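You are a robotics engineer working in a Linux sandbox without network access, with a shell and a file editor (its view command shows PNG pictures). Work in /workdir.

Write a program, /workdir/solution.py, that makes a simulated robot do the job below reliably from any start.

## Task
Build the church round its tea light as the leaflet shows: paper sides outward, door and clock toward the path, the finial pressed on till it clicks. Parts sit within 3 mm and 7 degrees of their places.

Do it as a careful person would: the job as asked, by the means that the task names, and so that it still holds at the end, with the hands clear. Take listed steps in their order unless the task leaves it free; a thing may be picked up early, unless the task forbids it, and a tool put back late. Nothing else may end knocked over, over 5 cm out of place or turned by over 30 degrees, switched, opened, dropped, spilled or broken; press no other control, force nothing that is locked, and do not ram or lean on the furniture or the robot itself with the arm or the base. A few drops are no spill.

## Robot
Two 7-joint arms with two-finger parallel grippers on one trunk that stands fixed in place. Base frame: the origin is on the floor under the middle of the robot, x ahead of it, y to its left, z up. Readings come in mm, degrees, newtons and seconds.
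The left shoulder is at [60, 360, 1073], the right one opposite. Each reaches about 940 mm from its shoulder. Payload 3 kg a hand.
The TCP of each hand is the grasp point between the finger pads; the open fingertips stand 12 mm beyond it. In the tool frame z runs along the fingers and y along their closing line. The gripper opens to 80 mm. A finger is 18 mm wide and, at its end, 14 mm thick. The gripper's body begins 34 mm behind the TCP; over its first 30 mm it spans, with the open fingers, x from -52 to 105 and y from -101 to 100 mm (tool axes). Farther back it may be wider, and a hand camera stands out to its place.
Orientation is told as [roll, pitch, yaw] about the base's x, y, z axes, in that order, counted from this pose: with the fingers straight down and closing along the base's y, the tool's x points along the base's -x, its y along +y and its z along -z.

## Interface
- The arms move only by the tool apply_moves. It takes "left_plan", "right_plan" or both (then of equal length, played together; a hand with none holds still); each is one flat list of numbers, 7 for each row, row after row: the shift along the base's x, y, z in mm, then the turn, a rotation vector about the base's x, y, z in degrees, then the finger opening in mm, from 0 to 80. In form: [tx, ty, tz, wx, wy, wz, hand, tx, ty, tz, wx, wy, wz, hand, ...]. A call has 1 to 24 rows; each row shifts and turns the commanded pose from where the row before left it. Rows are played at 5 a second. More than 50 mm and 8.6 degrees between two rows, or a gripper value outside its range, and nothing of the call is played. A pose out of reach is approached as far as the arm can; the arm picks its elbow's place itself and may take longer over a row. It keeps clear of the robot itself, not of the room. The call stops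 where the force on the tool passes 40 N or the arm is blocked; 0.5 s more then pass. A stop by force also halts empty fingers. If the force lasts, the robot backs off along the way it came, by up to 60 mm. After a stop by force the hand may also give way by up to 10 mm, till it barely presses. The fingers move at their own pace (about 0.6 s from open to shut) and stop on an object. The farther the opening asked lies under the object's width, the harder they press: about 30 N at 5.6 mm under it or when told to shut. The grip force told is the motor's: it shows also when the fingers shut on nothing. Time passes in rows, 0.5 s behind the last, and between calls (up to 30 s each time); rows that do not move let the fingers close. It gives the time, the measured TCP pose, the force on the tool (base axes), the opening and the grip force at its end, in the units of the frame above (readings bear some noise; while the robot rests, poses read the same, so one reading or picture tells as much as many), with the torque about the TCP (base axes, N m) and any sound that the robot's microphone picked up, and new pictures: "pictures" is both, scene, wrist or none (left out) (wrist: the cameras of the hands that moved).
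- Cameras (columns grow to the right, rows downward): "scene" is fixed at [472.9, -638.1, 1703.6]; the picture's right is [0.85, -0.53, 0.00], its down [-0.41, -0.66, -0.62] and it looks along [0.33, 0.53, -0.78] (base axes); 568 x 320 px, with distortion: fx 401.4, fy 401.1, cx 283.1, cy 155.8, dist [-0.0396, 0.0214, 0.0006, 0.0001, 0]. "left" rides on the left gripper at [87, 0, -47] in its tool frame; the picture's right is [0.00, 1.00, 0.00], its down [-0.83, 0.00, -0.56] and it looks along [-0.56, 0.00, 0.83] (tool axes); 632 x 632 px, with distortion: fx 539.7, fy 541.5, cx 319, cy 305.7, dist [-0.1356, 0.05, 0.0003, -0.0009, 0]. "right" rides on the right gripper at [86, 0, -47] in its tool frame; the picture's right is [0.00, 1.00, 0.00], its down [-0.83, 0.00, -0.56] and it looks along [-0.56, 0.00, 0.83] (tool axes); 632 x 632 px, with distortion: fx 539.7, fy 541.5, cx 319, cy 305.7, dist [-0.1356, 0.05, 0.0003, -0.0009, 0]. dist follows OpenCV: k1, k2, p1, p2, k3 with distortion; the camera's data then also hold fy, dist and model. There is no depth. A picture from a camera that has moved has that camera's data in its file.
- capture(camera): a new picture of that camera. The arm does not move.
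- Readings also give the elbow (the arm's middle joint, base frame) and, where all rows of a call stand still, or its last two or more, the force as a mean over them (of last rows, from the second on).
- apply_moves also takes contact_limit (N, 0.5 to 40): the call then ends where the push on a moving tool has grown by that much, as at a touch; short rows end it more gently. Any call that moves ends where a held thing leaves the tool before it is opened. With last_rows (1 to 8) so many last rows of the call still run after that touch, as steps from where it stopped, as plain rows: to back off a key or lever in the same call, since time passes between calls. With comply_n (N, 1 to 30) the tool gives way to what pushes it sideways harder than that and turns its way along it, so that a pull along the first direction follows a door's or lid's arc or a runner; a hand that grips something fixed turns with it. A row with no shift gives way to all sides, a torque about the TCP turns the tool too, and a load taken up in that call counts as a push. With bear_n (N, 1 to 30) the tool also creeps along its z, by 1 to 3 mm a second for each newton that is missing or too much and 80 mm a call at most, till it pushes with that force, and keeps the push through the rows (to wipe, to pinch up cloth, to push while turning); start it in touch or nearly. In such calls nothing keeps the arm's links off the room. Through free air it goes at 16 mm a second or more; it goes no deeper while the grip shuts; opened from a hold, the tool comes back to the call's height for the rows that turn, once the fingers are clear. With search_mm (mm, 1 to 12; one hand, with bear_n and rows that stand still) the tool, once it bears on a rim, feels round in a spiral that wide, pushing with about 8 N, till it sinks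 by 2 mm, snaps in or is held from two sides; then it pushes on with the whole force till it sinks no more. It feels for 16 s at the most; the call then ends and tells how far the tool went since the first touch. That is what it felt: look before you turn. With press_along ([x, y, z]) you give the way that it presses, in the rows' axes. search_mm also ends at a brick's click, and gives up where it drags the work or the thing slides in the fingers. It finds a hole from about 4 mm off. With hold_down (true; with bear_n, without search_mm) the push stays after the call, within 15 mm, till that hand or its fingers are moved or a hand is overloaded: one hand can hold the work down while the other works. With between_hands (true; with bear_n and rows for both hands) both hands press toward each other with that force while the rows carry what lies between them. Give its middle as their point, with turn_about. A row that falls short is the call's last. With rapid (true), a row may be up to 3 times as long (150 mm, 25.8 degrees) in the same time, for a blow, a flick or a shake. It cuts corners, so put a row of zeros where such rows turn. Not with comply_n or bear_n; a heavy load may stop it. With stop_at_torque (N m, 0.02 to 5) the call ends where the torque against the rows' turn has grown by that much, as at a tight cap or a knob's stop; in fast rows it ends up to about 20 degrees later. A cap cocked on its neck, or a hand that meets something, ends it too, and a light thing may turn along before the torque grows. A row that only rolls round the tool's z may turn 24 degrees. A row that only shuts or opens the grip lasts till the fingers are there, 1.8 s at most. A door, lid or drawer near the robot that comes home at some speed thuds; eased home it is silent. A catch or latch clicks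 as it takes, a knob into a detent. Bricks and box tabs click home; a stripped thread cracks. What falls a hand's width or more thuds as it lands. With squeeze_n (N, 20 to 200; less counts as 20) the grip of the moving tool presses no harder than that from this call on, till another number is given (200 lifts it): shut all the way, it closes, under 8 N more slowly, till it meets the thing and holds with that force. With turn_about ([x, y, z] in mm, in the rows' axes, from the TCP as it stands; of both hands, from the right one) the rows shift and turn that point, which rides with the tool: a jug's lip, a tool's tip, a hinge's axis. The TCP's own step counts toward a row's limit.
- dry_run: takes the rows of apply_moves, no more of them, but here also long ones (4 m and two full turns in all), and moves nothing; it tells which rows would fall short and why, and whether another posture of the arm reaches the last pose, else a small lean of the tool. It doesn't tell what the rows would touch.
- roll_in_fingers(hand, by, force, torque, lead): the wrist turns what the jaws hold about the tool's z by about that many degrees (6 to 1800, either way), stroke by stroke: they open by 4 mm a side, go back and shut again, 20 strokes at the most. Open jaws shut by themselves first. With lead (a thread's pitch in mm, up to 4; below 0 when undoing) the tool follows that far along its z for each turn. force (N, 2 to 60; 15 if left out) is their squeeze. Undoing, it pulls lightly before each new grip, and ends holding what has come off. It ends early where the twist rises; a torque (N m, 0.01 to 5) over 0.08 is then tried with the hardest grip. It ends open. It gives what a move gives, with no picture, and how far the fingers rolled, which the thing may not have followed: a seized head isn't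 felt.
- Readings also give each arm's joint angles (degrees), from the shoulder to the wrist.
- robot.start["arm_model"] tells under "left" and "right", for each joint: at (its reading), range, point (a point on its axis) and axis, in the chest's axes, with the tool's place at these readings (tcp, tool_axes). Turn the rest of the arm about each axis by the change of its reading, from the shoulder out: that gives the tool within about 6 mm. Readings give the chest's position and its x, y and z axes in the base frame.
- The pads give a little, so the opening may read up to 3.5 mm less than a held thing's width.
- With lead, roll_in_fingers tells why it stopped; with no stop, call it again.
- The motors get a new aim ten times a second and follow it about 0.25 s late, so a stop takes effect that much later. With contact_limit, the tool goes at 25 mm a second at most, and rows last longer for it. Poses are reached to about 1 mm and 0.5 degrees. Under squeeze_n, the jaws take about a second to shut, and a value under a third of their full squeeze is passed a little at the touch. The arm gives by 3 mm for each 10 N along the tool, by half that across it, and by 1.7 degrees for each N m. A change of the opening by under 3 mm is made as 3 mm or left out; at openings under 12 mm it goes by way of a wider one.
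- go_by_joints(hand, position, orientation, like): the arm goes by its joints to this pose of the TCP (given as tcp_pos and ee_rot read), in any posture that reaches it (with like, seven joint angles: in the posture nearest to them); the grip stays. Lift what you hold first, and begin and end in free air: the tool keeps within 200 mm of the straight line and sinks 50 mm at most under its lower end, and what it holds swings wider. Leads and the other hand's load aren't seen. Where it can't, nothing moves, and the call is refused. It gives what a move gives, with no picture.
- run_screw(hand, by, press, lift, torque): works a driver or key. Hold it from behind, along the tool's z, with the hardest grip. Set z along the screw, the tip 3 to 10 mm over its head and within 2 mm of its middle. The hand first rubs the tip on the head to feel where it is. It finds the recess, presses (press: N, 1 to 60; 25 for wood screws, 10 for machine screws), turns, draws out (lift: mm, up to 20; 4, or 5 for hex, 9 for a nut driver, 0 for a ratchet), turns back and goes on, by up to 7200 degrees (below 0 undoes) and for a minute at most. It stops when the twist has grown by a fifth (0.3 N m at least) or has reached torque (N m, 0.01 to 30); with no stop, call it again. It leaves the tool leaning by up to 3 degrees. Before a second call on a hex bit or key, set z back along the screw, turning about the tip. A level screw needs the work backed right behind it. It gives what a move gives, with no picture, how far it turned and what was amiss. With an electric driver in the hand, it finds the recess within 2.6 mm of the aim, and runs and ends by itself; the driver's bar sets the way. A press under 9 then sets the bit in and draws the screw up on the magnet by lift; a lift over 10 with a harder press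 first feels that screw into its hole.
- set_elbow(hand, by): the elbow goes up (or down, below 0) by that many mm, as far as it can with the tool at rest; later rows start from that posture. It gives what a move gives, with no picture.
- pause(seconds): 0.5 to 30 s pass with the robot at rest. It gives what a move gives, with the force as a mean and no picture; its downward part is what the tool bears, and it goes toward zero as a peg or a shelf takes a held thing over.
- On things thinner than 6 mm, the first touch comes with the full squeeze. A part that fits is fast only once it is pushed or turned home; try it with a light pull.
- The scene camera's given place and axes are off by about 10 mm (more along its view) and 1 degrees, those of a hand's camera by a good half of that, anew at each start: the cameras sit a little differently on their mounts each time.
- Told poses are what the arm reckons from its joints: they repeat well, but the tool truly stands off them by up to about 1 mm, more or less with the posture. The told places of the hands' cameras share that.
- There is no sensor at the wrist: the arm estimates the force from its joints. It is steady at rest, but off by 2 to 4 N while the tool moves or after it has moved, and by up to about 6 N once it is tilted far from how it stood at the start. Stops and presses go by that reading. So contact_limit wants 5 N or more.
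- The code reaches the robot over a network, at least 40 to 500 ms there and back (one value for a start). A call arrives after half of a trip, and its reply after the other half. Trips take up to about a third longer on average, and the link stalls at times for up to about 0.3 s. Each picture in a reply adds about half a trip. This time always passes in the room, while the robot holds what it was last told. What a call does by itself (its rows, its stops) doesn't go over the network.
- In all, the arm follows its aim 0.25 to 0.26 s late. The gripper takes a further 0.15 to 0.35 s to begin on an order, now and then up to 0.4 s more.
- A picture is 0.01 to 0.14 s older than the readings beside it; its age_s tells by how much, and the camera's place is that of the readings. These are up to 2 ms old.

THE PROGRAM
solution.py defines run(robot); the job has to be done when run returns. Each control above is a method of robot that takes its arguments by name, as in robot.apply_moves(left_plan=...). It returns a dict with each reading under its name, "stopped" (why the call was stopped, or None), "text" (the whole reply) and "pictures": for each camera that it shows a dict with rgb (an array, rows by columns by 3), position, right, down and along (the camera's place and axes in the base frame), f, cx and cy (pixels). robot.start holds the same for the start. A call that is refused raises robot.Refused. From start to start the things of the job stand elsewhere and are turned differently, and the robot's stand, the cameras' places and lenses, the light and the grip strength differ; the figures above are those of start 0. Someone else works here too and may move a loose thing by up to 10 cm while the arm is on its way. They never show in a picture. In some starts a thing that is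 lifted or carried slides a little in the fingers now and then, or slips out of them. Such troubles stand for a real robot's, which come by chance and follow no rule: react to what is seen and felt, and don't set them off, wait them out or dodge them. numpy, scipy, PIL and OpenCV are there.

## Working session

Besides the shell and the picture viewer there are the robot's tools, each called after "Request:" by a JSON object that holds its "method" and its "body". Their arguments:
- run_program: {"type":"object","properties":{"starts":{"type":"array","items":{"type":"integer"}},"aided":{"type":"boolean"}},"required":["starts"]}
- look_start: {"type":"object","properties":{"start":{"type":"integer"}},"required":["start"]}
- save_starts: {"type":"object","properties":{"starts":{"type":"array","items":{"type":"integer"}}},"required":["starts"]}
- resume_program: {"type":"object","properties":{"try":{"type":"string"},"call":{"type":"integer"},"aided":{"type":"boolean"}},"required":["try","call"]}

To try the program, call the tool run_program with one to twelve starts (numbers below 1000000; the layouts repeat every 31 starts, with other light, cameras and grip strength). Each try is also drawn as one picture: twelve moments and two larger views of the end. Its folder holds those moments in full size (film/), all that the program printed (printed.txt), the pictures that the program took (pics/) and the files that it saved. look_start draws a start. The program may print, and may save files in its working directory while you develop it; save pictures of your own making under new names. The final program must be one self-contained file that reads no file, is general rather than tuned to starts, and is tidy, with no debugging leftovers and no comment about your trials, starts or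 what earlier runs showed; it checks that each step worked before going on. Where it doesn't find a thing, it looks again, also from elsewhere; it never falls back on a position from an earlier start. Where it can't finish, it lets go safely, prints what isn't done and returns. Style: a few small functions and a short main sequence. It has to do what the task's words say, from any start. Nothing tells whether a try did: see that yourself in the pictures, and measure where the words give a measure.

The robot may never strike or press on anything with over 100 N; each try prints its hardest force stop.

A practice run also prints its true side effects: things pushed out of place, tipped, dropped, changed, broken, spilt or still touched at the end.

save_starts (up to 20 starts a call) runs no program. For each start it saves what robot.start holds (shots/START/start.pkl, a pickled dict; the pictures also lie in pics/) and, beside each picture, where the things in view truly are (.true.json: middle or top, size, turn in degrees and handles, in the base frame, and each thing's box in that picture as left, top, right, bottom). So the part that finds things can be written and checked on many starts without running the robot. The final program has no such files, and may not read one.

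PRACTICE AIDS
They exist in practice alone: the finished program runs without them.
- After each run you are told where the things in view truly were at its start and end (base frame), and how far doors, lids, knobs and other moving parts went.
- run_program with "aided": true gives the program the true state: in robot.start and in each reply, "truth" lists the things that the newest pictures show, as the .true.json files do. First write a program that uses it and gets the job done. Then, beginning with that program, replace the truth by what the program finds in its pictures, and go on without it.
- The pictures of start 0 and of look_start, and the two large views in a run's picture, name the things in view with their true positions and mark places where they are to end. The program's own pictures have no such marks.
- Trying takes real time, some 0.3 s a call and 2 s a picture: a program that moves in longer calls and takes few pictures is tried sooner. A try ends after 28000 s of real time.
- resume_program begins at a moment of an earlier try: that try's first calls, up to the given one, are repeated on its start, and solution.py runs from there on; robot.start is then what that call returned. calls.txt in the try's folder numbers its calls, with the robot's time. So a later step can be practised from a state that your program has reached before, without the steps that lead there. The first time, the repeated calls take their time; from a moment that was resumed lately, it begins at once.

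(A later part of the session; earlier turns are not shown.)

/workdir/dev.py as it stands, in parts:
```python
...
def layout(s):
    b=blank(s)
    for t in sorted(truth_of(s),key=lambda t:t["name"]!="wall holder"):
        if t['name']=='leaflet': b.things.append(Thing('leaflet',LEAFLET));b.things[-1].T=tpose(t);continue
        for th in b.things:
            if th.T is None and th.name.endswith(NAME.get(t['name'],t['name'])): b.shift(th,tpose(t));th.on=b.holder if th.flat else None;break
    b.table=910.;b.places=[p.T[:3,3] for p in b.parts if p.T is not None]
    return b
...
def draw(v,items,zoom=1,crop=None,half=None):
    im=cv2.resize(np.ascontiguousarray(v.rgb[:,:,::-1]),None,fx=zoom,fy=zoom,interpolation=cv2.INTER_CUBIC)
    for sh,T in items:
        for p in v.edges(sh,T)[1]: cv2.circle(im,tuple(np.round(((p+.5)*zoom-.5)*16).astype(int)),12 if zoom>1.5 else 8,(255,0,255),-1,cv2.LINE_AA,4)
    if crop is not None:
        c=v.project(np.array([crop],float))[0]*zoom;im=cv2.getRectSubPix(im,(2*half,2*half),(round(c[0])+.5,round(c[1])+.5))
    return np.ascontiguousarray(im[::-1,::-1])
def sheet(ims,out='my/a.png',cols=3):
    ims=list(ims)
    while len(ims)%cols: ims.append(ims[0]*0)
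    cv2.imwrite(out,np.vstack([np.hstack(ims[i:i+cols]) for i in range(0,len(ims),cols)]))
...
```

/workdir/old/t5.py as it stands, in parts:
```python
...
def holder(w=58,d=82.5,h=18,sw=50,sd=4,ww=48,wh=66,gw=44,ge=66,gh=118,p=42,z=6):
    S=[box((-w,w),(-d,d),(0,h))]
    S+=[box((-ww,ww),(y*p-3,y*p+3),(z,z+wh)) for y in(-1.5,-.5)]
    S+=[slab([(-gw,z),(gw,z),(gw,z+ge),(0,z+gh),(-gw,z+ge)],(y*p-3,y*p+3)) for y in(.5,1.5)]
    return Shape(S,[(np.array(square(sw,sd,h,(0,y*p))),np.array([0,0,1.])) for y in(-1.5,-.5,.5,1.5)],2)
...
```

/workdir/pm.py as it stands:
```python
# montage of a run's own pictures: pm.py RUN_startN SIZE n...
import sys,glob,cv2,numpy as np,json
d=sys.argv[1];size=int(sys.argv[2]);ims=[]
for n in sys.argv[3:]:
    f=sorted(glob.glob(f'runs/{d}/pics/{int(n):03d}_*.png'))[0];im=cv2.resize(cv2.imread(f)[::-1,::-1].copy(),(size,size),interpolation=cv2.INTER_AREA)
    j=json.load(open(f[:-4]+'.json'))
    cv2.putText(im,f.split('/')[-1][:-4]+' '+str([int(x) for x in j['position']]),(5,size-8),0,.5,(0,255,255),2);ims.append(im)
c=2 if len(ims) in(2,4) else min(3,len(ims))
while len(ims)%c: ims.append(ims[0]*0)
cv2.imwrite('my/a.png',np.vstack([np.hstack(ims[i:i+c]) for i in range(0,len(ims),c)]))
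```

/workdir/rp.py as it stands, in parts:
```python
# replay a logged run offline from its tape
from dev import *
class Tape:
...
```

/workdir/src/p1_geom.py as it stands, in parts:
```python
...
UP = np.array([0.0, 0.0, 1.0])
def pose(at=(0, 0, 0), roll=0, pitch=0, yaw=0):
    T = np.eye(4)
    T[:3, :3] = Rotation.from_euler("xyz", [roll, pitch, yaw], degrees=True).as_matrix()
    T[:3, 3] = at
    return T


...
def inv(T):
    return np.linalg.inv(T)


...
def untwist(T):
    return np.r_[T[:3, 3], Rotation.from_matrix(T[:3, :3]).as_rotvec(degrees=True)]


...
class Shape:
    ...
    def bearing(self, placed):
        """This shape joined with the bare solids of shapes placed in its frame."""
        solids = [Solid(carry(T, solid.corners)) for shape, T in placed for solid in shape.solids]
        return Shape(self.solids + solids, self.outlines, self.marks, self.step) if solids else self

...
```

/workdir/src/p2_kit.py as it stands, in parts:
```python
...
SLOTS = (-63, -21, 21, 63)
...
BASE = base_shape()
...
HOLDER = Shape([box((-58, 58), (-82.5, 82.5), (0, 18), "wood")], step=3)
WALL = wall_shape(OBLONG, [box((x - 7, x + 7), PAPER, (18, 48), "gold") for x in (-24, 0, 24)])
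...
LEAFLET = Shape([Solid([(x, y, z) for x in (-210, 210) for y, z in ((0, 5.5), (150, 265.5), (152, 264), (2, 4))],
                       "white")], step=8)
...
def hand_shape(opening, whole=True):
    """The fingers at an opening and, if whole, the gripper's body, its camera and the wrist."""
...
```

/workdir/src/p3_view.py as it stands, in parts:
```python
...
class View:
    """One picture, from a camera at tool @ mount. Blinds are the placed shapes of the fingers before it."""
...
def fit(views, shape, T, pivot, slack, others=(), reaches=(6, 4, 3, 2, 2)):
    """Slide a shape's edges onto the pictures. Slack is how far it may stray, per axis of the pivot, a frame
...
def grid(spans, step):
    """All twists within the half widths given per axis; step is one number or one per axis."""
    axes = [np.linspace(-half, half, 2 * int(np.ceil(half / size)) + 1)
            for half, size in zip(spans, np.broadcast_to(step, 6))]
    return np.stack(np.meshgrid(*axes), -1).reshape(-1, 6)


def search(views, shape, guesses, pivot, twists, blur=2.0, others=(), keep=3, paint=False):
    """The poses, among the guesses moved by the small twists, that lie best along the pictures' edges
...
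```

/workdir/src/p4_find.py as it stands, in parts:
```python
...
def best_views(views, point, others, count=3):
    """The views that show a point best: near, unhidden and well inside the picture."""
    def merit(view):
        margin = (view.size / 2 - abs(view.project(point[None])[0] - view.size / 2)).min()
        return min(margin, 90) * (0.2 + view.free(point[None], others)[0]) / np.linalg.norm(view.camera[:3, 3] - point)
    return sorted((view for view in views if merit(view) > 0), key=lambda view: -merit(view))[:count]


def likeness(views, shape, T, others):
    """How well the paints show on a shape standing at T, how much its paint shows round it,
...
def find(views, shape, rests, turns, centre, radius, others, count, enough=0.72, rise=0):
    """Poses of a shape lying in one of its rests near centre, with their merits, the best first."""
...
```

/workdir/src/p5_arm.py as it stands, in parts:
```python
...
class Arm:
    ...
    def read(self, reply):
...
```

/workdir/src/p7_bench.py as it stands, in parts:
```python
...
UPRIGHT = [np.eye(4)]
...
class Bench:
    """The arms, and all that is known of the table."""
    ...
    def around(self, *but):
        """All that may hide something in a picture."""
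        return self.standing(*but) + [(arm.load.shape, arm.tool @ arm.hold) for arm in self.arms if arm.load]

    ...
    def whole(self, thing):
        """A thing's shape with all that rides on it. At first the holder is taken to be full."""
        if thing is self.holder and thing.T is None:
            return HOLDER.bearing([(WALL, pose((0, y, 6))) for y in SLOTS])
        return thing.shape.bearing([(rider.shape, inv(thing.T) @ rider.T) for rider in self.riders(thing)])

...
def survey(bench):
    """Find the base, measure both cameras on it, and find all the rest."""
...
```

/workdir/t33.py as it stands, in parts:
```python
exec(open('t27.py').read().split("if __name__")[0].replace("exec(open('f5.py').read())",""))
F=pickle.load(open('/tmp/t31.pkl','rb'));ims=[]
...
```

Request:
{"method": "run_program", "body": {"starts": [2,8,10,13], "aided": true}}

```text
start 2: the program ran to its end; ended at 174 s after 90 calls; force stops 0; side effects: none; picture: runs/048_start2/film.png
truly, at the start (base frame, mm): church base middle [652.0, -32.0, 951.0], turned -90.0 degrees; battery tea light middle [707.0, -375.0, 928.0], turned 99.0 degrees; window wall middle [593.0, 178.0, 949.0], turned -93.0 degrees; window wall middle [635.0, 175.0, 949.0], turned -93.0 degrees; red door gable middle [677.0, 173.0, 975.0], turned -93.0 degrees; blue window gable middle [719.0, 171.0, 975.0], turned -93.0 degrees; church roof middle [748.0, -209.0, 955.0], turned -71.0 degrees; clock block middle [559.0, -210.0, 929.0], turned -61.0 degrees; belfry middle [575.0, -284.0, 934.0], turned 117.0 degrees; spire middle [660.0, -319.0, 941.0], turned 104.0 degrees; snowy tree middle [796.0, 113.0, 957.0], turned -48.0 degrees; snowy tree middle [754.0, 278.0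, 957.0], turned -147.0 degrees; finial middle [817.0, -359.0, 919.0], turned -12.0 degrees; wall holder middle [656.0, 174.0, 919.0], turned -93.0 degrees; house ornament middle [551.0, 354.0, 919.0], turned -40.0 degrees
truly, at the end (base frame, mm): church base middle [652.0, -32.0, 951.0], turned -90.0 degrees; battery tea light middle [707.0, -375.0, 928.0], turned 99.0 degrees; window wall middle [593.0, 178.0, 949.0], turned -93.0 degrees; window wall middle [635.0, 175.0, 949.0], turned -93.0 degrees; red door gable middle [677.0, 173.0, 975.0], turned -93.0 degrees; blue window gable middle [719.0, 171.0, 975.0], turned -93.0 degrees; church roof middle [748.0, -209.0, 955.0], turned -71.0 degrees; clock block middle [559.0, -210.0, 929.0], turned -61.0 degrees; belfry middle [575.0, -284.0, 934.0], turned 117.0 degrees; spire middle [660.0, -319.0, 941.0], turned 104.0 degrees; snowy tree middle [796.0, 113.0, 957.0], turned -48.0 degrees; snowy tree middle [754.0, 278.0, 957.0], turned -147.0 degrees; finial middle [817.0, -359.0, 919.0], turned -12.0 degrees; wall holder middle [656.0, 174.0, 919.0], turned -93.0 degrees; house ornament middle [551.0, 354.0, 919.0], turned -40.0 degrees; leaflet middle [1027.0, -29.0, 1043.0], turned -82.0 degrees
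truly, parts that move: red mailer front wall turns from 90 (shut) to 0 (open) degrees: 0 at the start, 0 to 0 on the way, 0 at the end; red mailer back wall turns from 90 (shut) to 0 (open) degrees: -0 at the start, -0 to -0 on the way, -0 at the end; red mailer right back ear turns from 90 (shut) to 0 (open) degrees: 0 at the start, 0 to 0 on the way, 0 at the end; red mailer right front ear turns from 90 (shut) to 0 (open) degrees: -0 at the start, -0 to -0 on the way, -0 at the end; red mailer right inner wall turns from 90 (shut) to 0 (open) degrees: 0 at the start, 0 to 0 on the way, 0 at the end

start 8: the program ran to its end; ended at 478 s after 221 calls; force stops 0; side effects: none; picture: runs/048_start8/film.png
truly, at the start (base frame, mm): church base middle [723.0, -32.0, 951.0], turned -90.0 degrees; battery tea light middle [648.0, -208.0, 928.0], turned -50.0 degrees; window wall middle [748.0, 191.0, 949.0], turned -79.0 degrees; window wall middle [789.0, 200.0, 949.0], turned -79.0 degrees; red door gable middle [830.0, 208.0, 975.0], turned -79.0 degrees; blue window gable middle [871.0, 216.0, 975.0], turned -79.0 degrees; church roof middle [772.0, -256.0, 955.0], turned -90.0 degrees; clock block middle [657.0, -316.0, 929.0], turned 38.0 degrees; belfry middle [787.0, -418.0, 934.0], turned -118.0 degrees; spire middle [702.0, -391.0, 941.0], turned 47.0 degrees; snowy tree middle [639.0, 262.0, 957.0], turned -145.0 degrees; snowy tree middle [880.0, 412.0, 957.0], turned 119.0 degrees; finial middle [793.0, -495.0, 919.0], turned -60.0 degrees; house ornament middle [622.0, 354.0, 919.0], turned -40.0 degrees; wall holder middle [810.0, 204.0, 919.0], turned -79.0 degrees; glitter tin middle [691.0, 422.0, 919.0], turned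 -45.0 degrees
truly, at the end (base frame, mm): church base middle [723.0, -32.0, 951.0], turned -90.0 degrees; battery tea light middle [648.0, -208.0, 928.0], turned -50.0 degrees; window wall middle [723.0, 16.0, 963.0], turned 180.0 degrees; window wall middle [723.0, -80.0, 963.0], turned 0.0 degrees; red door gable middle [830.0, 208.0, 975.0], turned -79.0 degrees; blue window gable middle [871.0, 216.0, 975.0], turned -79.0 degrees; church roof middle [772.0, -256.0, 955.0], turned -90.0 degrees; clock block middle [657.0, -316.0, 929.0], turned 38.0 degrees; belfry middle [787.0, -418.0, 934.0], turned -118.0 degrees; spire middle [702.0, -391.0, 941.0], turned 47.0 degrees; snowy tree middle [639.0, 262.0, 957.0], turned -145.0 degrees; snowy tree middle [880.0, 412.0, 957.0], turned 119.0 degrees; finial middle [793.0, -495.0, 919.0], turned -60.0 degrees; red mailer front wall middle [395.0, 558.0, 911.0], turned to 0.0 degrees (shut 90.0, open 0.0); red mailer right front ear middle [480.0, 475.0, 911.0], turned to -0.0 degrees (shut 90.0, open 0.0); red mailer right outer wall middle [551.0, 526.0, 911.0], turned to -0.0 degrees (shut 90.0, open 0.0)
truly, parts that move: red mailer front wall turns from 90 (shut) to 0 (open) degrees: 0 at the start, 0 to 0 on the way, 0 at the end; red mailer right front ear turns from 90 (shut) to 0 (open) degrees: -0 at the start, -0 to -0 on the way, -0 at the end; red mailer right outer wall turns from 90 (shut) to 0 (open) degrees: -0 at the start, -0 to -0 on the way, -0 at the end; red mailer right inner wall turns from 90 (shut) to 0 (open) degrees: 0 at the start, 0 to 0 on the way, 0 at the end; red mailer right wall top turns from 90 (shut) to 0 (open) degrees: 0 at the start, 0 to 0 on the way, 0 at the end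; red mailer left front ear turns from 90 (shut) to 0 (open) degrees: -0 at the start, -0 to -0 on the way, -0 at the end

start 10: the program ran to its end; ended at 1419 s after 546 calls; force stops 0; side effects: church side l on the floor; picture: runs/048_start10/film.png
truly, at the start (base frame, mm): church base middle [652.0, -32.0, 951.0], turned -90.0 degrees; battery tea light middle [568.0, -199.0, 928.0], turned -75.0 degrees; window wall middle [677.0, 170.0, 949.0], turned -64.0 degrees; window wall middle [715.0, 189.0, 949.0], turned -64.0 degrees; red door gable middle [753.0, 207.0, 975.0], turned -64.0 degrees; blue window gable middle [790.0, 225.0, 975.0], turned -64.0 degrees; church roof middle [742.0, -223.0, 955.0], turned -73.0 degrees; clock block middle [843.0, -432.0, 929.0], turned -59.0 degrees; belfry middle [639.0, -315.0, 934.0], turned -156.0 degrees; spire middle [862.0, -349.0, 941.0], turned -43.0 degrees; snowy tree middle [639.0, 302.0, 957.0], turned 86.0 degrees; snowy tree middle [788.0, 388.0, 957.0], turned -77.0 degrees; finial middle [572.0, -287.0, 919.0], turned -101.0 degrees; wall holder middle [734.0, 198.0, 919.0], turned -64.0 degrees; house ornament middle [551.0, 354.0, 919.0], turned -40.0 degrees
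truly, at the end (base frame, mm): church base middle [652.0, -32.0, 951.0], turned -90.0 degrees; battery tea light middle [568.0, -199.0, 928.0], turned -75.0 degrees; window wall middle [652.0, -80.0, 963.0], turned 0.0 degrees; red door gable middle [753.0, 207.0, 975.0], turned -64.0 degrees; blue window gable middle [790.0, 225.0, 975.0], turned -64.0 degrees; church roof middle [742.0, -223.0, 955.0], turned -73.0 degrees; clock block middle [843.0, -432.0, 929.0], turned -59.0 degrees; belfry middle [639.0, -315.0, 934.0], turned -156.0 degrees; spire middle [862.0, -349.0, 941.0], turned -43.0 degrees; snowy tree middle [639.0, 302.0, 957.0], turned 86.0 degrees; snowy tree middle [788.0, 388.0, 957.0], turned -77.0 degrees; finial middle [572.0, -287.0, 919.0], turned -101.0 degrees; red mailer front wall middle [325.0, 558.0, 911.0], turned to 0.0 degrees (shut 90.0, open 0.0); red mailer right front ear middle [409.0, 475.0, 911.0], turned to -0.0 degrees (shut 90.0, open 0.0); red mailer middle [387.0, 620.0, 911.0], turned -45.0 degrees; red mailer right outer wall middle [480.0, 527.0, 911.0], turned to -0.0 degrees (shut 90.0, open 0.0)
truly, parts that move: red mailer front wall turns from 90 (shut) to 0 (open) degrees: 0 at the start, 0 to 0 on the way, 0 at the end; red mailer left front ear turns from 90 (shut) to 0 (open) degrees: -0 at the start, -0 to -0 on the way, -0 at the end; red mailer right inner wall turns from 90 (shut) to 0 (open) degrees: 0 at the start, 0 to 0 on the way, 0 at the end; red mailer right front ear turns from 90 (shut) to 0 (open) degrees: -0 at the start, -0 to -0 on the way, -0 at the end; red mailer right wall top turns from 90 (shut) to 0 (open) degrees: 0 at the start, 0 to 0 on the way, 0 at the end; red mailer right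 outer wall turns from 90 (shut) to 0 (open) degrees: -0 at the start, -0 to -0 on the way, -0 at the end

start 13: the program ran to its end; ended at 572 s after 281 calls; force stops 0; side effects: none; picture: runs/048_start13/film.png
truly, at the start (base frame, mm): church base middle [652.0, -32.0, 951.0], turned -90.0 degrees; battery tea light middle [561.0, -219.0, 928.0], turned -128.0 degrees; window wall middle [632.0, 207.0, 949.0], turned -104.0 degrees; window wall middle [673.0, 197.0, 949.0], turned -104.0 degrees; red door gable middle [714.0, 187.0, 975.0], turned -104.0 degrees; blue window gable middle [755.0, 177.0, 975.0], turned -104.0 degrees; church roof middle [738.0, -244.0, 955.0], turned -67.0 degrees; clock block middle [851.0, -368.0, 929.0], turned -137.0 degrees; belfry middle [608.0, -326.0, 934.0], turned 135.0 degrees; spire middle [678.0, -398.0, 941.0], turned -55.0 degrees; snowy tree middle [658.0, 355.0, 957.0], turned 162.0 degrees; snowy tree middle [848.0, 230.0, 957.0], turned 119.0 degrees; finial middle [760.0, -417.0, 919.0], turned 30.0 degrees; wall holder middle [694.0, 192.0, 919.0], turned -104.0 degrees; house ornament middle [551.0, 354.0, 919.0], turned -40.0 degrees; glitter tin middle [620.0, 422.0, 919.0], turned -45.0 degrees
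truly, at the end (base frame, mm): church base middle [652.0, -32.0, 951.0], turned -90.0 degrees; battery tea light middle [561.0, -219.0, 928.0], turned -128.0 degrees; window wall middle [651.0, 16.0, 963.0], turned -180.0 degrees; window wall middle [652.0, -80.0, 963.0], turned 0.0 degrees; red door gable middle [714.0, 187.0, 975.0], turned -104.0 degrees; blue window gable middle [755.0, 177.0, 975.0], turned -104.0 degrees; church roof middle [738.0, -244.0, 955.0], turned -67.0 degrees; clock block middle [851.0, -368.0, 929.0], turned -137.0 degrees; belfry middle [608.0, -326.0, 934.0], turned 135.0 degrees; spire middle [678.0, -398.0, 941.0], turned -55.0 degrees; snowy tree middle [658.0, 355.0, 957.0], turned 162.0 degrees; snowy tree middle [848.0, 230.0, 957.0], turned 119.0 degrees; finial middle [760.0, -417.0, 919.0], turned 30.0 degrees; red mailer right inner wall middle [533.0, 474.0, 911.0], turned to 0.0 degrees (shut 90.0, open 0.0)
truly, parts that move: red mailer right inner wall turns from 90 (shut) to 0 (open) degrees: 0 at the start, 0 to 0 on the way, 0 at the end; red mailer front wall turns from 90 (shut) to 0 (open) degrees: 0 at the start, 0 to 0 on the way, 0 at the end; red mailer right front ear turns from 90 (shut) to 0 (open) degrees: -0 at the start, -0 to -0 on the way, -0 at the end; red mailer right outer wall turns from 90 (shut) to 0 (open) degrees: -0 at the start, -0 to -0 on the way, -0 at the end; red mailer right wall top turns from 90 (shut) to 0 (open) degrees: 0 at the start, 0 to 0 on the way, 0 at the end
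```

```bash
cd /workdir; for s in 2 8 10 13; do echo "== $s"; cat runs/048_start$s/printed.txt | tail -5 | cut -c1-300; grep -E "^\s*(TROUBLE|rummage|closer|plan|replan|meet|taken|push|hold|grip|rim) " runs/048_start$s/log.txt | cut -c1-150 | head -45; done
```

```text
== 2
== 8
plan first window wall 63 l 1.19 30.0 False
   grip 5.5 
plan first window wall 118 l 2.57 30.0 False
   grip 5.5 
   grip 65.5 
   meet 6.27 150.0 
   taken 5.5 [-0.3 -2.3  1.4] 
replan second window wall 184 inf 0
replan second window wall 184 inf -90
replan second window wall 184 inf 90
TROUBLE second window wall 184 there is no place to put it
replan second window wall 190 0.61 None
== 10
plan first window wall 49 l 1.41 30.0 False
   grip 5.6 
plan first window wall 103 l 2.76 30.0 False
   grip 5.6 
push second window wall 143 left [-30.3 -17.5   0. ] 45.0
TROUBLE second window wall 153 it is out of reach
push second window wall 179 left [-24.7 -24.7   0. ] 45.0
TROUBLE second window wall 188 it is out of reach
push second window wall 214 left [-24.7 -24.7   0. ] 22.0
TROUBLE second window wall 226 it is out of reach
push second window wall 253 left [-35.   0.   0.] 0.0
TROUBLE second window wall 263 it is out of reach
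TROUBLE second window wall 543 the second window wall is nowhere to be seen
== 13
plan first window wall 51 l 1.21 30.0 False
   grip 5.5 
plan first window wall 100 l 2.6 30.0 False
   grip 5.5 
   grip 65.3 
TROUBLE second window wall 153 it slipped out of the fingers
   grip 65.3 
   meet 3.27 48.0 
   taken 5.6 [-1.1  1.   0.3] 
replan second window wall 217 inf None
replan second window wall 217 1.88 0
plan second window wall 239 r 2.56 30.0 False
   grip 5.5 
```

```bash
cd /workdir && ls runs/048_start2; cat runs/048_start2/printed.txt | head; tail -5 runs/048_start2/log.txt | cut -c1-200; tail -3 runs/048_start2/calls.txt; grep -v "^   down\|^   mouth" runs/048_start10/log.txt | sed -n '/^plan first window wall 103/,$p' | cut -c1-140 | head -50; cat nv.py
```

```text
calls.txt
film
film.png
kept.pkl
log.txt
moves.txt
n000_base_base.jpg
n001_cal_base.jpg
n002_cal_base.jpg
n003_cal_base.jpg
n004_cal_base.jpg
n005_tips_tips.jpg
n006_tips_tips.jpg
n007_tips_tips.jpg
n008_tips_tips.jpg
n009_cal_base.jpg
n010_cal_base.jpg
n011_cal_base.jpg
n012_cal_base.jpg
n013_tips_tips.jpg
n014_tips_tips.jpg
n015_tips_tips.jpg
n016_tips_tips.jpg
pics
printed.txt
solution.py
tape.pkl
  File "solution.py", line 1483, in hunt
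    raise Trouble(f"the {thing.name} is nowhere to be seen")
<run_path>.Trouble: the blue window gable is nowhere to be seen

cpu 34
88 171.8 s go_by_joints
89 172.6 s go_by_joints
90 173.6 s apply_moves
plan first window wall 103 l 2.76 30.0 False
  20 measure 0.95 0.91 [0.4 0. ] 
   stock second window wall 1.0 1.0 0.6 False 
   grip 5.6 
  21 hold 0.91 [ 0.5 -3.1  0.7] 
  22 measure 0.91 0.85 [1.9 0.2] 
  23 measure 0.75 0.45 [0.4 0.3] 
push second window wall 143 left [-30.3 -17.5   0. ] 45.0
TROUBLE second window wall 153 it is out of reach
   stock second tree 3.0 1.0 0.72 False 
  24 rummage 0.76 
  25 closer 0.82 88.15 [559.4 253.4 912.6] 
push second window wall 179 left [-24.7 -24.7   0. ] 45.0
TROUBLE second window wall 188 it is out of reach
   stock second tree 3.0 1.0 0.69 False 
  26 rummage 0.82 
  27 closer 0.8 88.18 [540.8 235.3 912.7] 
push second window wall 214 left [-24.7 -24.7   0. ] 22.0
TROUBLE second window wall 226 it is out of reach
   stock second tree 3.0 1.0 0.66 False 
  28 rummage 0.74 
  29 closer 0.8 87.99 [521.5 217.2 912.7] 
push second window wall 253 left [-35.   0.   0.] 0.0
  HEARD thud, thud 263
TROUBLE second window wall 263 it is out of reach
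   stock second tree 3.0 1.0 0.66 False 
  30 rummage 0.63 
  31 closer 0.59 75.98 [673.5 174.4 930. ] 
   stock first tree 3.0 1.0 0.56 False 
   stock second tree 3.0 1.0 0.62 False 
  32 rummage 0.5 
   stock first tree 3.0 1.0 0.68 False 
   stock second tree 3.0 1.0 0.65 False 
  33 rummage 0.37 
   stock tea light 3.0 1.0 0.78 False 
   stock roof 2.0 0.91 0.9 False 
  34 rummage 0.6 
  35 closer 0.63 101.99 [654.  164.  942.8] 
   stock second tree 3.0 1.0 0.67 False 
  36 rummage 0.4 
   stock tea light 2.0 1.0 0.81 False 
  37 rummage 0.35 
  38 rummage 0.36 
   stock tea light 3.0 1.0 0.71 False 
   stock roof 3.0 1.0 0.8 False 
   stock clock block 2.0 1.0 0.71 False 
   stock belfry 3.0 1.0 0.72 False 
   stock spire 3.0 1.0 0.81 False 
   stock finial 3.0 1.0 0.7 False 
  39 rummage 0.44 
import sys,glob,cv2,numpy as np
d=sys.argv[1];size=int(sys.argv[2]);ims=[]
for n in sys.argv[3:]:
    f=sorted(glob.glob(f'runs/{d}/n{int(n):02d}_*')+glob.glob(f'runs/{d}/n{int(n):03d}_*'))[0];im=cv2.resize(cv2.imread(f),(size,size),interpolation=cv2.INTER_AREA)
    cv2.putText(im,f.split('/')[-1][:-4],(5,size-8),0,.6,(0,255,255),2);ims.append(im)
c=2 if len(ims) in(2,4) else min(3,len(ims))
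while len(ims)%c: ims.append(ims[0]*0)
cv2.imwrite('my/a.png',np.vstack([np.hstack(ims[i:i+c]) for i in range(0,len(ims),c)]))
```

View /workdir/runs/048_start10/film.png

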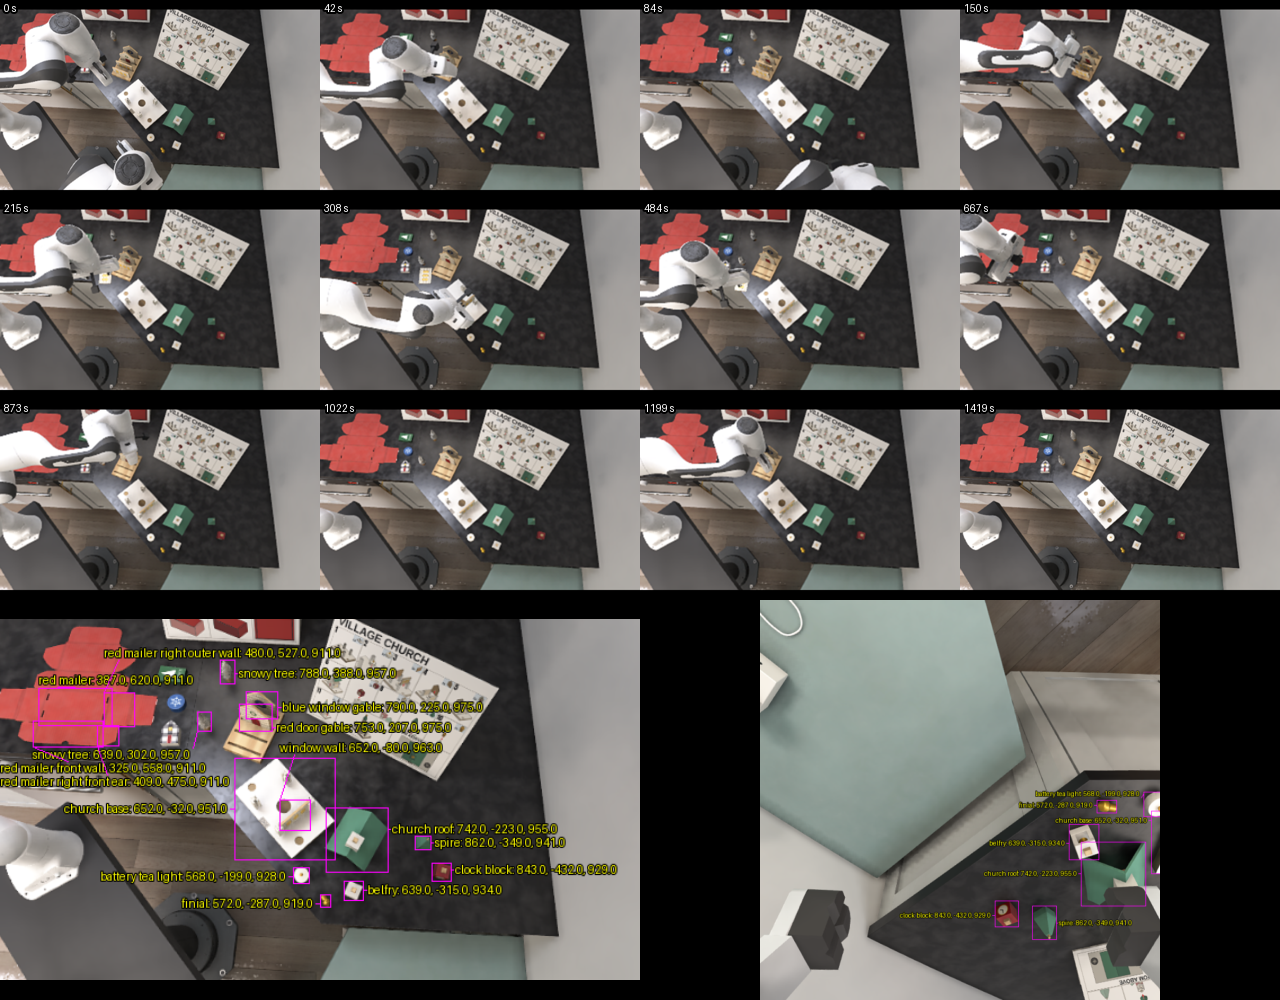

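```bash
cd /workdir && grep -v "cal \|tips " runs/048_start2/log.txt | cut -c1-170 | head -50; grep -B12 -A6 "slipped" runs/048_start13/log.txt | cut -c1-140; ls runs/048_start2/pics | grep png | tr '\n' ' '
```

```text
   leaflet 0.77 [927.9 -49.2] 0.98 [0.8 0.  0.5] 
   leaflet 0.65 [878.6 481. ] 1.0 [0.5 0.  0.5] 
   leaflet 0.33 [413.3 350.3] -0.86 [0.4 0.2 0.4] 
   leaflet 0.29 [ 517.7 -213.6] -0.27 [0.2 0.1 0.5] 
   leaflet 0.26 [519.5  35.5] -0.22 [0.4 0.2 0.4] 
   mount [-0.3 -1.8  1.7 -0.2  0.6 -0.3 -7.4  6.  -3.3 -0.3] 0.21 
   mount [ 0.1 -0.1 -0.3 -0.  -0.   0.   0.  -0.1  0.3 -0. ] 0.24 
   mount [ 5.3  3.1  5.   0.   0.2  0.4  0.9 -0.2 -0.1 -0.1] 0.29 
   mount [-0.3 -0.4  0.4 -0.   0.  -0.  -0.   0.1 -0.4  0. ] 0.28 
   leaflet 0.92 [930.6 -42.4] 0.98 [0.8 0.  0.5] 
   leaflet 0.69 [878.6 489.3] 1.0 [0.4 0.  0.5] 
   leaflet 0.39 [524.7  34. ] -0.2 [0.5 0.2 0.4] 
   leaflet 0.36 [410.5 359.7] -0.86 [0.4 0.2 0.4] 
   leaflet 0.23 [ 523.9 -208.9] -0.28 [0.2 0.1 0.5] 
   seek 0.58 [] first window wall
   seek 0.51 [] second window wall
   seek 0.55 [] red door gable
   seek 0.43 [] blue window gable
   seek 0.43 [] blue window gable
   seek 0.39 [] blue window gable
CRASH Traceback (most recent call last):
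  File "solution.py", line 2267, in run
    survey(bench);parts=bench.parts
    ~~~~~~^^^^^^^
  File "solution.py", line 1552, in survey
    hunt(bench, thing)
    ~~~~^^^^^^^^^^^^^^
  File "solution.py", line 1483, in hunt
    raise Trouble(f"the {thing.name} is nowhere to be seen")
<run_path>.Trouble: the blue window gable is nowhere to be seen

cpu 34
plan first window wall 100 l 2.6 30.0 False
  20 measure 0.99 0.73 [0.1 0. ] 
   stock second window wall 1.0 1.0 0.89 False 
   grip 5.5 
  21 hold 0.92 [ 0.6  0.3 -0.6] 
  22 measure 0.92 0.82 [0.3 0. ] 
   mouth 7.0 -1.7 
   down 0.08 3.7 False 
  23 measure 0.97 0.28 [0.2 0.1] 
  24 measure 0.92 0.74 [0.3 0.1] 
   stock second tree 1.0 1.0 0.56 False 
   grip 65.3 
TROUBLE second window wall 153 it slipped out of the fingers
   stock first tree 2.0 1.0 0.61 False 
   stock second tree 3.0 1.0 0.65 False 
  25 rummage 0.96 
  26 closer 0.95 89.91 [622.6 128.9 927.7] 
  27 measure 0.96 0.75 [0.6 0.3] 
   stock second tree 1.0 1.0 0.54 False 
000_left.png 000_right.png 000_scene.png 007_right.png 011_right.png 018_left.png 020_left.png 029_left.png 034_left.png 039_left.png 042_left.png 052_right.png 055_right.png 059_right.png 063_right.png 068_right.png 077_left.png 082_left.png 089_left.png 095_left.png 101_left.png 107_left.png 112_left.png 
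```

```bash
cd /workdir && grep -n "seek\|holder" runs/048_start2/log.txt | cut -c1-170; sed -n 144,156p runs/048_start13/moves.txt | cut -c1-220; sed -n 1,200p x_log.py | grep -n "seek\|def note" ; python3 pm.py 048_start2 530 7 11 18 20 77 82
```

```text
15:   seek 0.58 [] first window wall
16:   seek 0.51 [] second window wall
17:   seek 0.55 [] red door gable
18:   seek 0.43 [] blue window gable
19:   seek 0.43 [] blue window gable
20:   seek 0.39 [] blue window gable
124 apply left 274.7 [624.1, -79.9, 1062.1] [0.3, 30.3, -179.5] [42.0, 19.7, -1.5, 100.8, -30.1, 39.6, -118.9] 5.5 [-0.6, 2.4, -0.1]  
125 apply left 275.6 [624.2, -80.1, 1059.5] [0.3, 30.3, -179.5] [42.0, 19.9, -1.6, 100.9, -30.3, 39.3, -118.7] 5.5 [2.1, -0.1, 0.0]  
126 apply left 276.5 [624.4, -79.8, 1057.5] [0.0, 29.9, 179.9] [41.7, 20.1, -1.3, 100.8, -29.8, 39.4, -119.7] 5.5 [1.8, 1.0, -0.4]  
127 apply left 277.5 [624.3, -79.7, 1055.9] [0.0, 29.9, 179.8] [41.7, 20.1, -1.3, 100.9, -29.8, 39.3, -119.6] 5.5 [0.8, 1.4, -1.0]  
128 apply left 278.4 [624.3, -79.9, 1055.1] [0.0, 29.9, 179.8] [41.7, 20.2, -1.3, 100.9, -29.9, 39.2, -119.5] 5.5 [1.7, 1.3, 0.0]  
129 apply left 279.3 [624.5, -79.9, 1054.1] [0.0, 29.9, 179.8] [41.7, 20.3, -1.3, 101.0, -30.0, 39.1, -119.4] 5.5 [-0.4, 2.2, -0.4]  
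130 apply left 280.3 [624.5, -79.8, 1054.1] [0.0, 29.9, 179.8] [41.7, 20.3, -1.3, 101.0, -30.0, 39.1, -119.4] 5.5 [-0.6, 2.2, -0.2]  
131 apply left 281.2 [624.4, -79.8, 1052.7] [0.0, 29.9, 179.8] [41.7, 20.4, -1.3, 101.0, -30.0, 38.9, -119.3] 5.5 [-0.6, 0.1, -0.5]  
132 apply left 282.1 [624.2, -79.9, 1051.7] [0.0, 29.9, 179.8] [41.7, 20.4, -1.4, 101.1, -30.1, 38.8, -119.2] 5.5 [1.2, 0.7, -1.9]  
133 apply left 283.0 [624.4, -79.9, 1050.5] [0.0, 29.9, 179.8] [41.7, 20.5, -1.4, 101.2, -30.2, 38.7, -119.1] 5.5 [-0.2, 1.9, 0.0]  
134 apply left 283.9 [624.5, -80.0, 1049.5] [0.0, 29.9, 179.8] [41.7, 20.6, -1.4, 101.2, -30.2, 38.6, -119.1] 5.5 [-0.1, 2.1, -2.1]  
135 apply left 288.9 [624.6, -80.1, 991.6] [0.1, 30.2, 179.9] [42.2, 24.8, -2.7, 103.4, -34.3, 32.5, -114.0] 5.5 [0.3, 2.1, 3.7]  
136 apply left 290.6 [624.6, -80.0, 991.6] [0.1, 30.2, 179.9] [42.2, 24.8, -2.7, 103.5, -34.4, 32.4, -114.0] 14.6 [1.3, 1.5, -0.7]  
42:def note(kind,name,views=(),shape=None,T=None,others=(),**k):
46:    elif kind not in('base','cal','tips','seek','identify','painted') or (k.get('share',1)<.6 and kind!='base'): print(' ',len(NOTES) if views else '',kind,*[fmt(b) for b in k.values()],name if kind=='seek' else '')
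```

View /workdir/my/a.png

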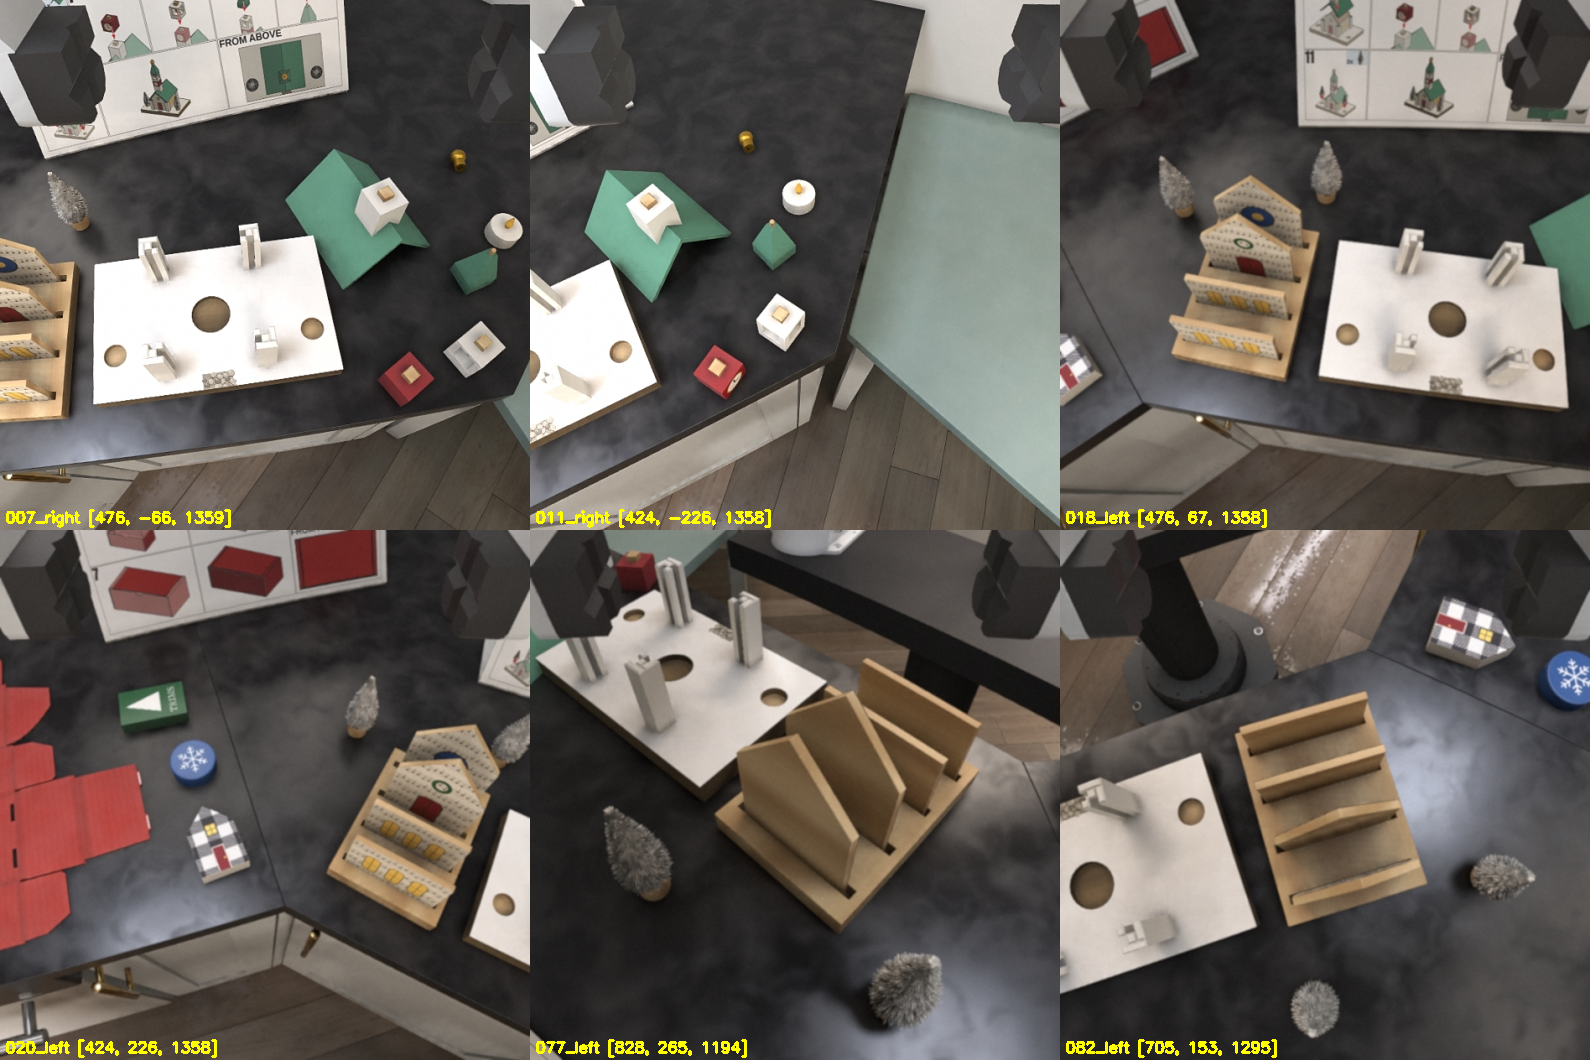

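```bash
cd /workdir && cat rp.py | head -40; cat > t34.py <<'E'
from dev import *
exec(open('rp.py').read().split("if __name__")[0].replace('from dev import *',''))
E
grep -n "Tape(" *.py | head -5
```

```text
# replay a logged run offline from its tape
from dev import *
class Tape:
    class Refused(Exception): pass
    def __init__(s,d):
        s.f=open(f'/workdir/runs/{d}/tape.pkl','rb');s.start=pickle.load(s.f);s.n=0
    def __getattr__(s,k):
        def call(**a):
            kk,r=pickle.load(s.f);assert kk==k,(kk,k,s.n)
            if r is None: raise s.Refused()
            s.n+=1;return r
        return call
t18.py:6:    out=[];r=Tape(d);b=Bench(r);plain=dev.tips_in
```

```bash
cd /workdir && cat > t34.py <<'E'
import dev
from rp import *
d=sys.argv[1];b=Bench(Tape(d));plain=dev.seek
class Stop(Exception): pass
def seek_(bench,thing,views,centre,radius,least):
    if thing is bench.holder:
        pickle.dump((views,bench.around(thing),centre,bench.table),open('/tmp/h.pkl','wb')) if 0 else None
        others=bench.around(thing)
        f=find(views,bench.whole(thing),UPRIGHT,thing.alike,np.r_[centre[:2],bench.table],radius,others,9)
        for m,T in f: print(round(m,2),T[:3,3],untwist(T)[5].round(1))
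        T=f[0][1];near=best_views(views,T[:3,3],others)
        sheet([draw(v,[(bench.whole(thing),T)],2,T[:3,3]+30*UP,260) for v in near])
        raise Stop
dev.seek=seek_
try: dev.survey(b)
except Stop: pass
E
python3 t34.py 048_start2
```

```text
0.65 [650.37 174.33 909.68] -93.0
0.22 [ 388.21 -299.86  909.76] -43.7
0.18 [968.45 105.59 909.77] 7.7
0.15 [948.02 524.72 909.77] 126.2
0.12 [1011.76 -184.75  909.78] 6.5
0.1 [662.48 -98.68 909.77] 87.0
0.07 [635.37   3.53 909.79] -90.3
```

View /workdir/my/a.png

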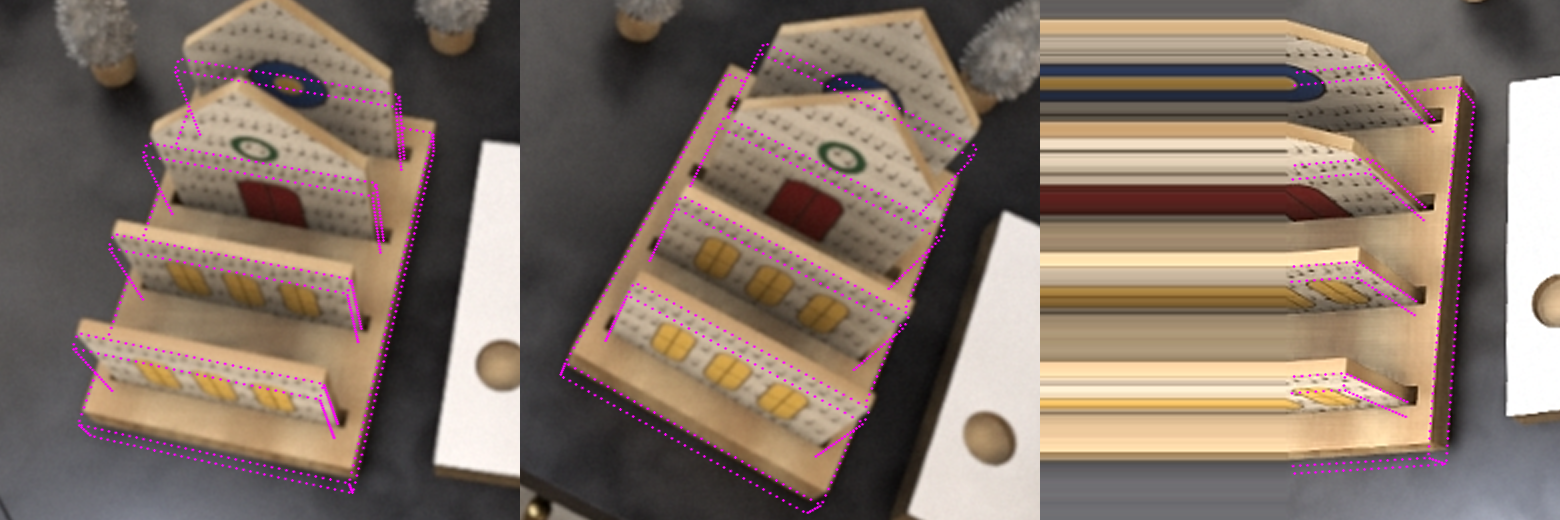

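```bash
cd /workdir && cat > t34.py <<'E'
import dev,os
from rp import *
class Stop(Exception): pass
out={}
def seek_(bench,thing,views,centre,radius,least):
    out[d]=([(dict(f=v.focal[0],fy=v.focal[1],cx=v.centre[0],cy=v.centre[1],dist=v.dist,rgb=v.rgb),v.tool,v.mount,v.blinds[0][1]) for v in views],[(t.name,t.T) for t in bench.things if t.T is not None],bench.table)
    raise Stop
dev.seek=seek_
for d in sys.argv[2:]:
    d=d.split('/')[-1]
    try: dev.survey(Bench(Tape(d)))
    except Stop: pass
    except Exception as e: print(d,repr(e)[:80])
pickle.dump(out,open(sys.argv[1],'wb'));print(len(out))
E
(timeout 500 python3 t34.py /tmp/h1.pkl runs/048* runs/043* runs/047* &  timeout 500 python3 t34.py /tmp/h2.pkl runs/041* runs/044* ; wait)
```

```text
16
```

```bash
cd /workdir && ls /tmp/h?.pkl; cat > t35.py <<'E'
from dev import *
H=pickle.load(open('/tmp/h1.pkl','rb'))
def load(d):
    vs,things,table=H[d];s=int(d.split('start')[1])
    views=[View(p,tool,m,[(hand_shape(80,False),tool)]) for p,tool,m,_ in vs]
    others=[(BASE if n=='base' else LEAFLET,T) for n,T in things]
    return views,others,table,layout(s).holder.T
FULL=HOLDER.bearing([(WALL, pose((0, y, 6))) for y in SLOTS])
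if __name__=='__main__':
    views,others,table,T0=load('048_start2');near=best_views(views,T0[:3,3]+30*UP,others);T0[2,3]=table
    for dy in (-8,-6,-4,-2,0,2,4,6):
        T,share=fit(near,FULL,T0@pose((0,dy,0)),pose(FULL.middle),(3,3,.3,.01,.01,3),others)
        print(dy,untwist(inv(T0)@T)[[0,1,5]],round(share,2),np.round(likeness(near,FULL,T,others),2))
    for span in (7,24):
        for dy in (-6,0):
            coarse=max(1,span/8);tw=grid((span,span,0,0,0,2.5),(coarse,coarse,1,1,1,.85*coarse))
            print(span,dy,[untwist(inv(T0)@T)[[0,1,5]].round(1).tolist() for T in search(near,FULL,[T0@pose((0,dy,0))],pose(FULL.middle),tw,1+coarse,others,4,True)])
E
python3 t35.py
```

```text
/tmp/h1.pkl
-8 [-0.05 -7.95  0.03] 0.51 [0.73 0.06 1.  ]
-6 [-0.04 -5.67 -0.01] 0.6 [0.76 0.05 1.  ]
-4 [-0.09 -4.36 -0.08] 0.53 [0.78 0.05 1.  ]
-2 [-0.13 -1.26 -0.03] 0.48 [0.88 0.05 1.  ]
0 [-0.09  0.26  0.  ] 0.79 [0.95 0.05 1.  ]
2 [-0.08  0.26 -0.  ] 0.79 [0.95 0.05 1.  ]
4 [-0.1   4.04 -0.06] 0.46 [0.9  0.07 1.  ]
6 [-0.12  6.37  0.  ] 0.56 [0.88 0.14 1.  ]
7 -6 [[0.0, -9.0, 0.8], [0.0, -6.0, 0.8], [0.0, -13.0, -0.0], [1.0, -10.0, -2.5]]
7 0 [[0.0, -7.0, 0.8], [-3.0, -7.0, 2.5], [3.0, -7.0, 1.7], [2.0, -7.0, -1.7]]
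24 -6 [[0.0, -9.0, -0.0], [0.0, -6.0, -0.0], [-3.0, -6.0, 2.5], [-3.0, -9.0, 2.5]]
24 0 [[0.0, -9.0, -0.0], [0.0, -6.0, -0.0], [-3.0, -6.0, 2.5], [-3.0, -9.0, 2.5]]
```

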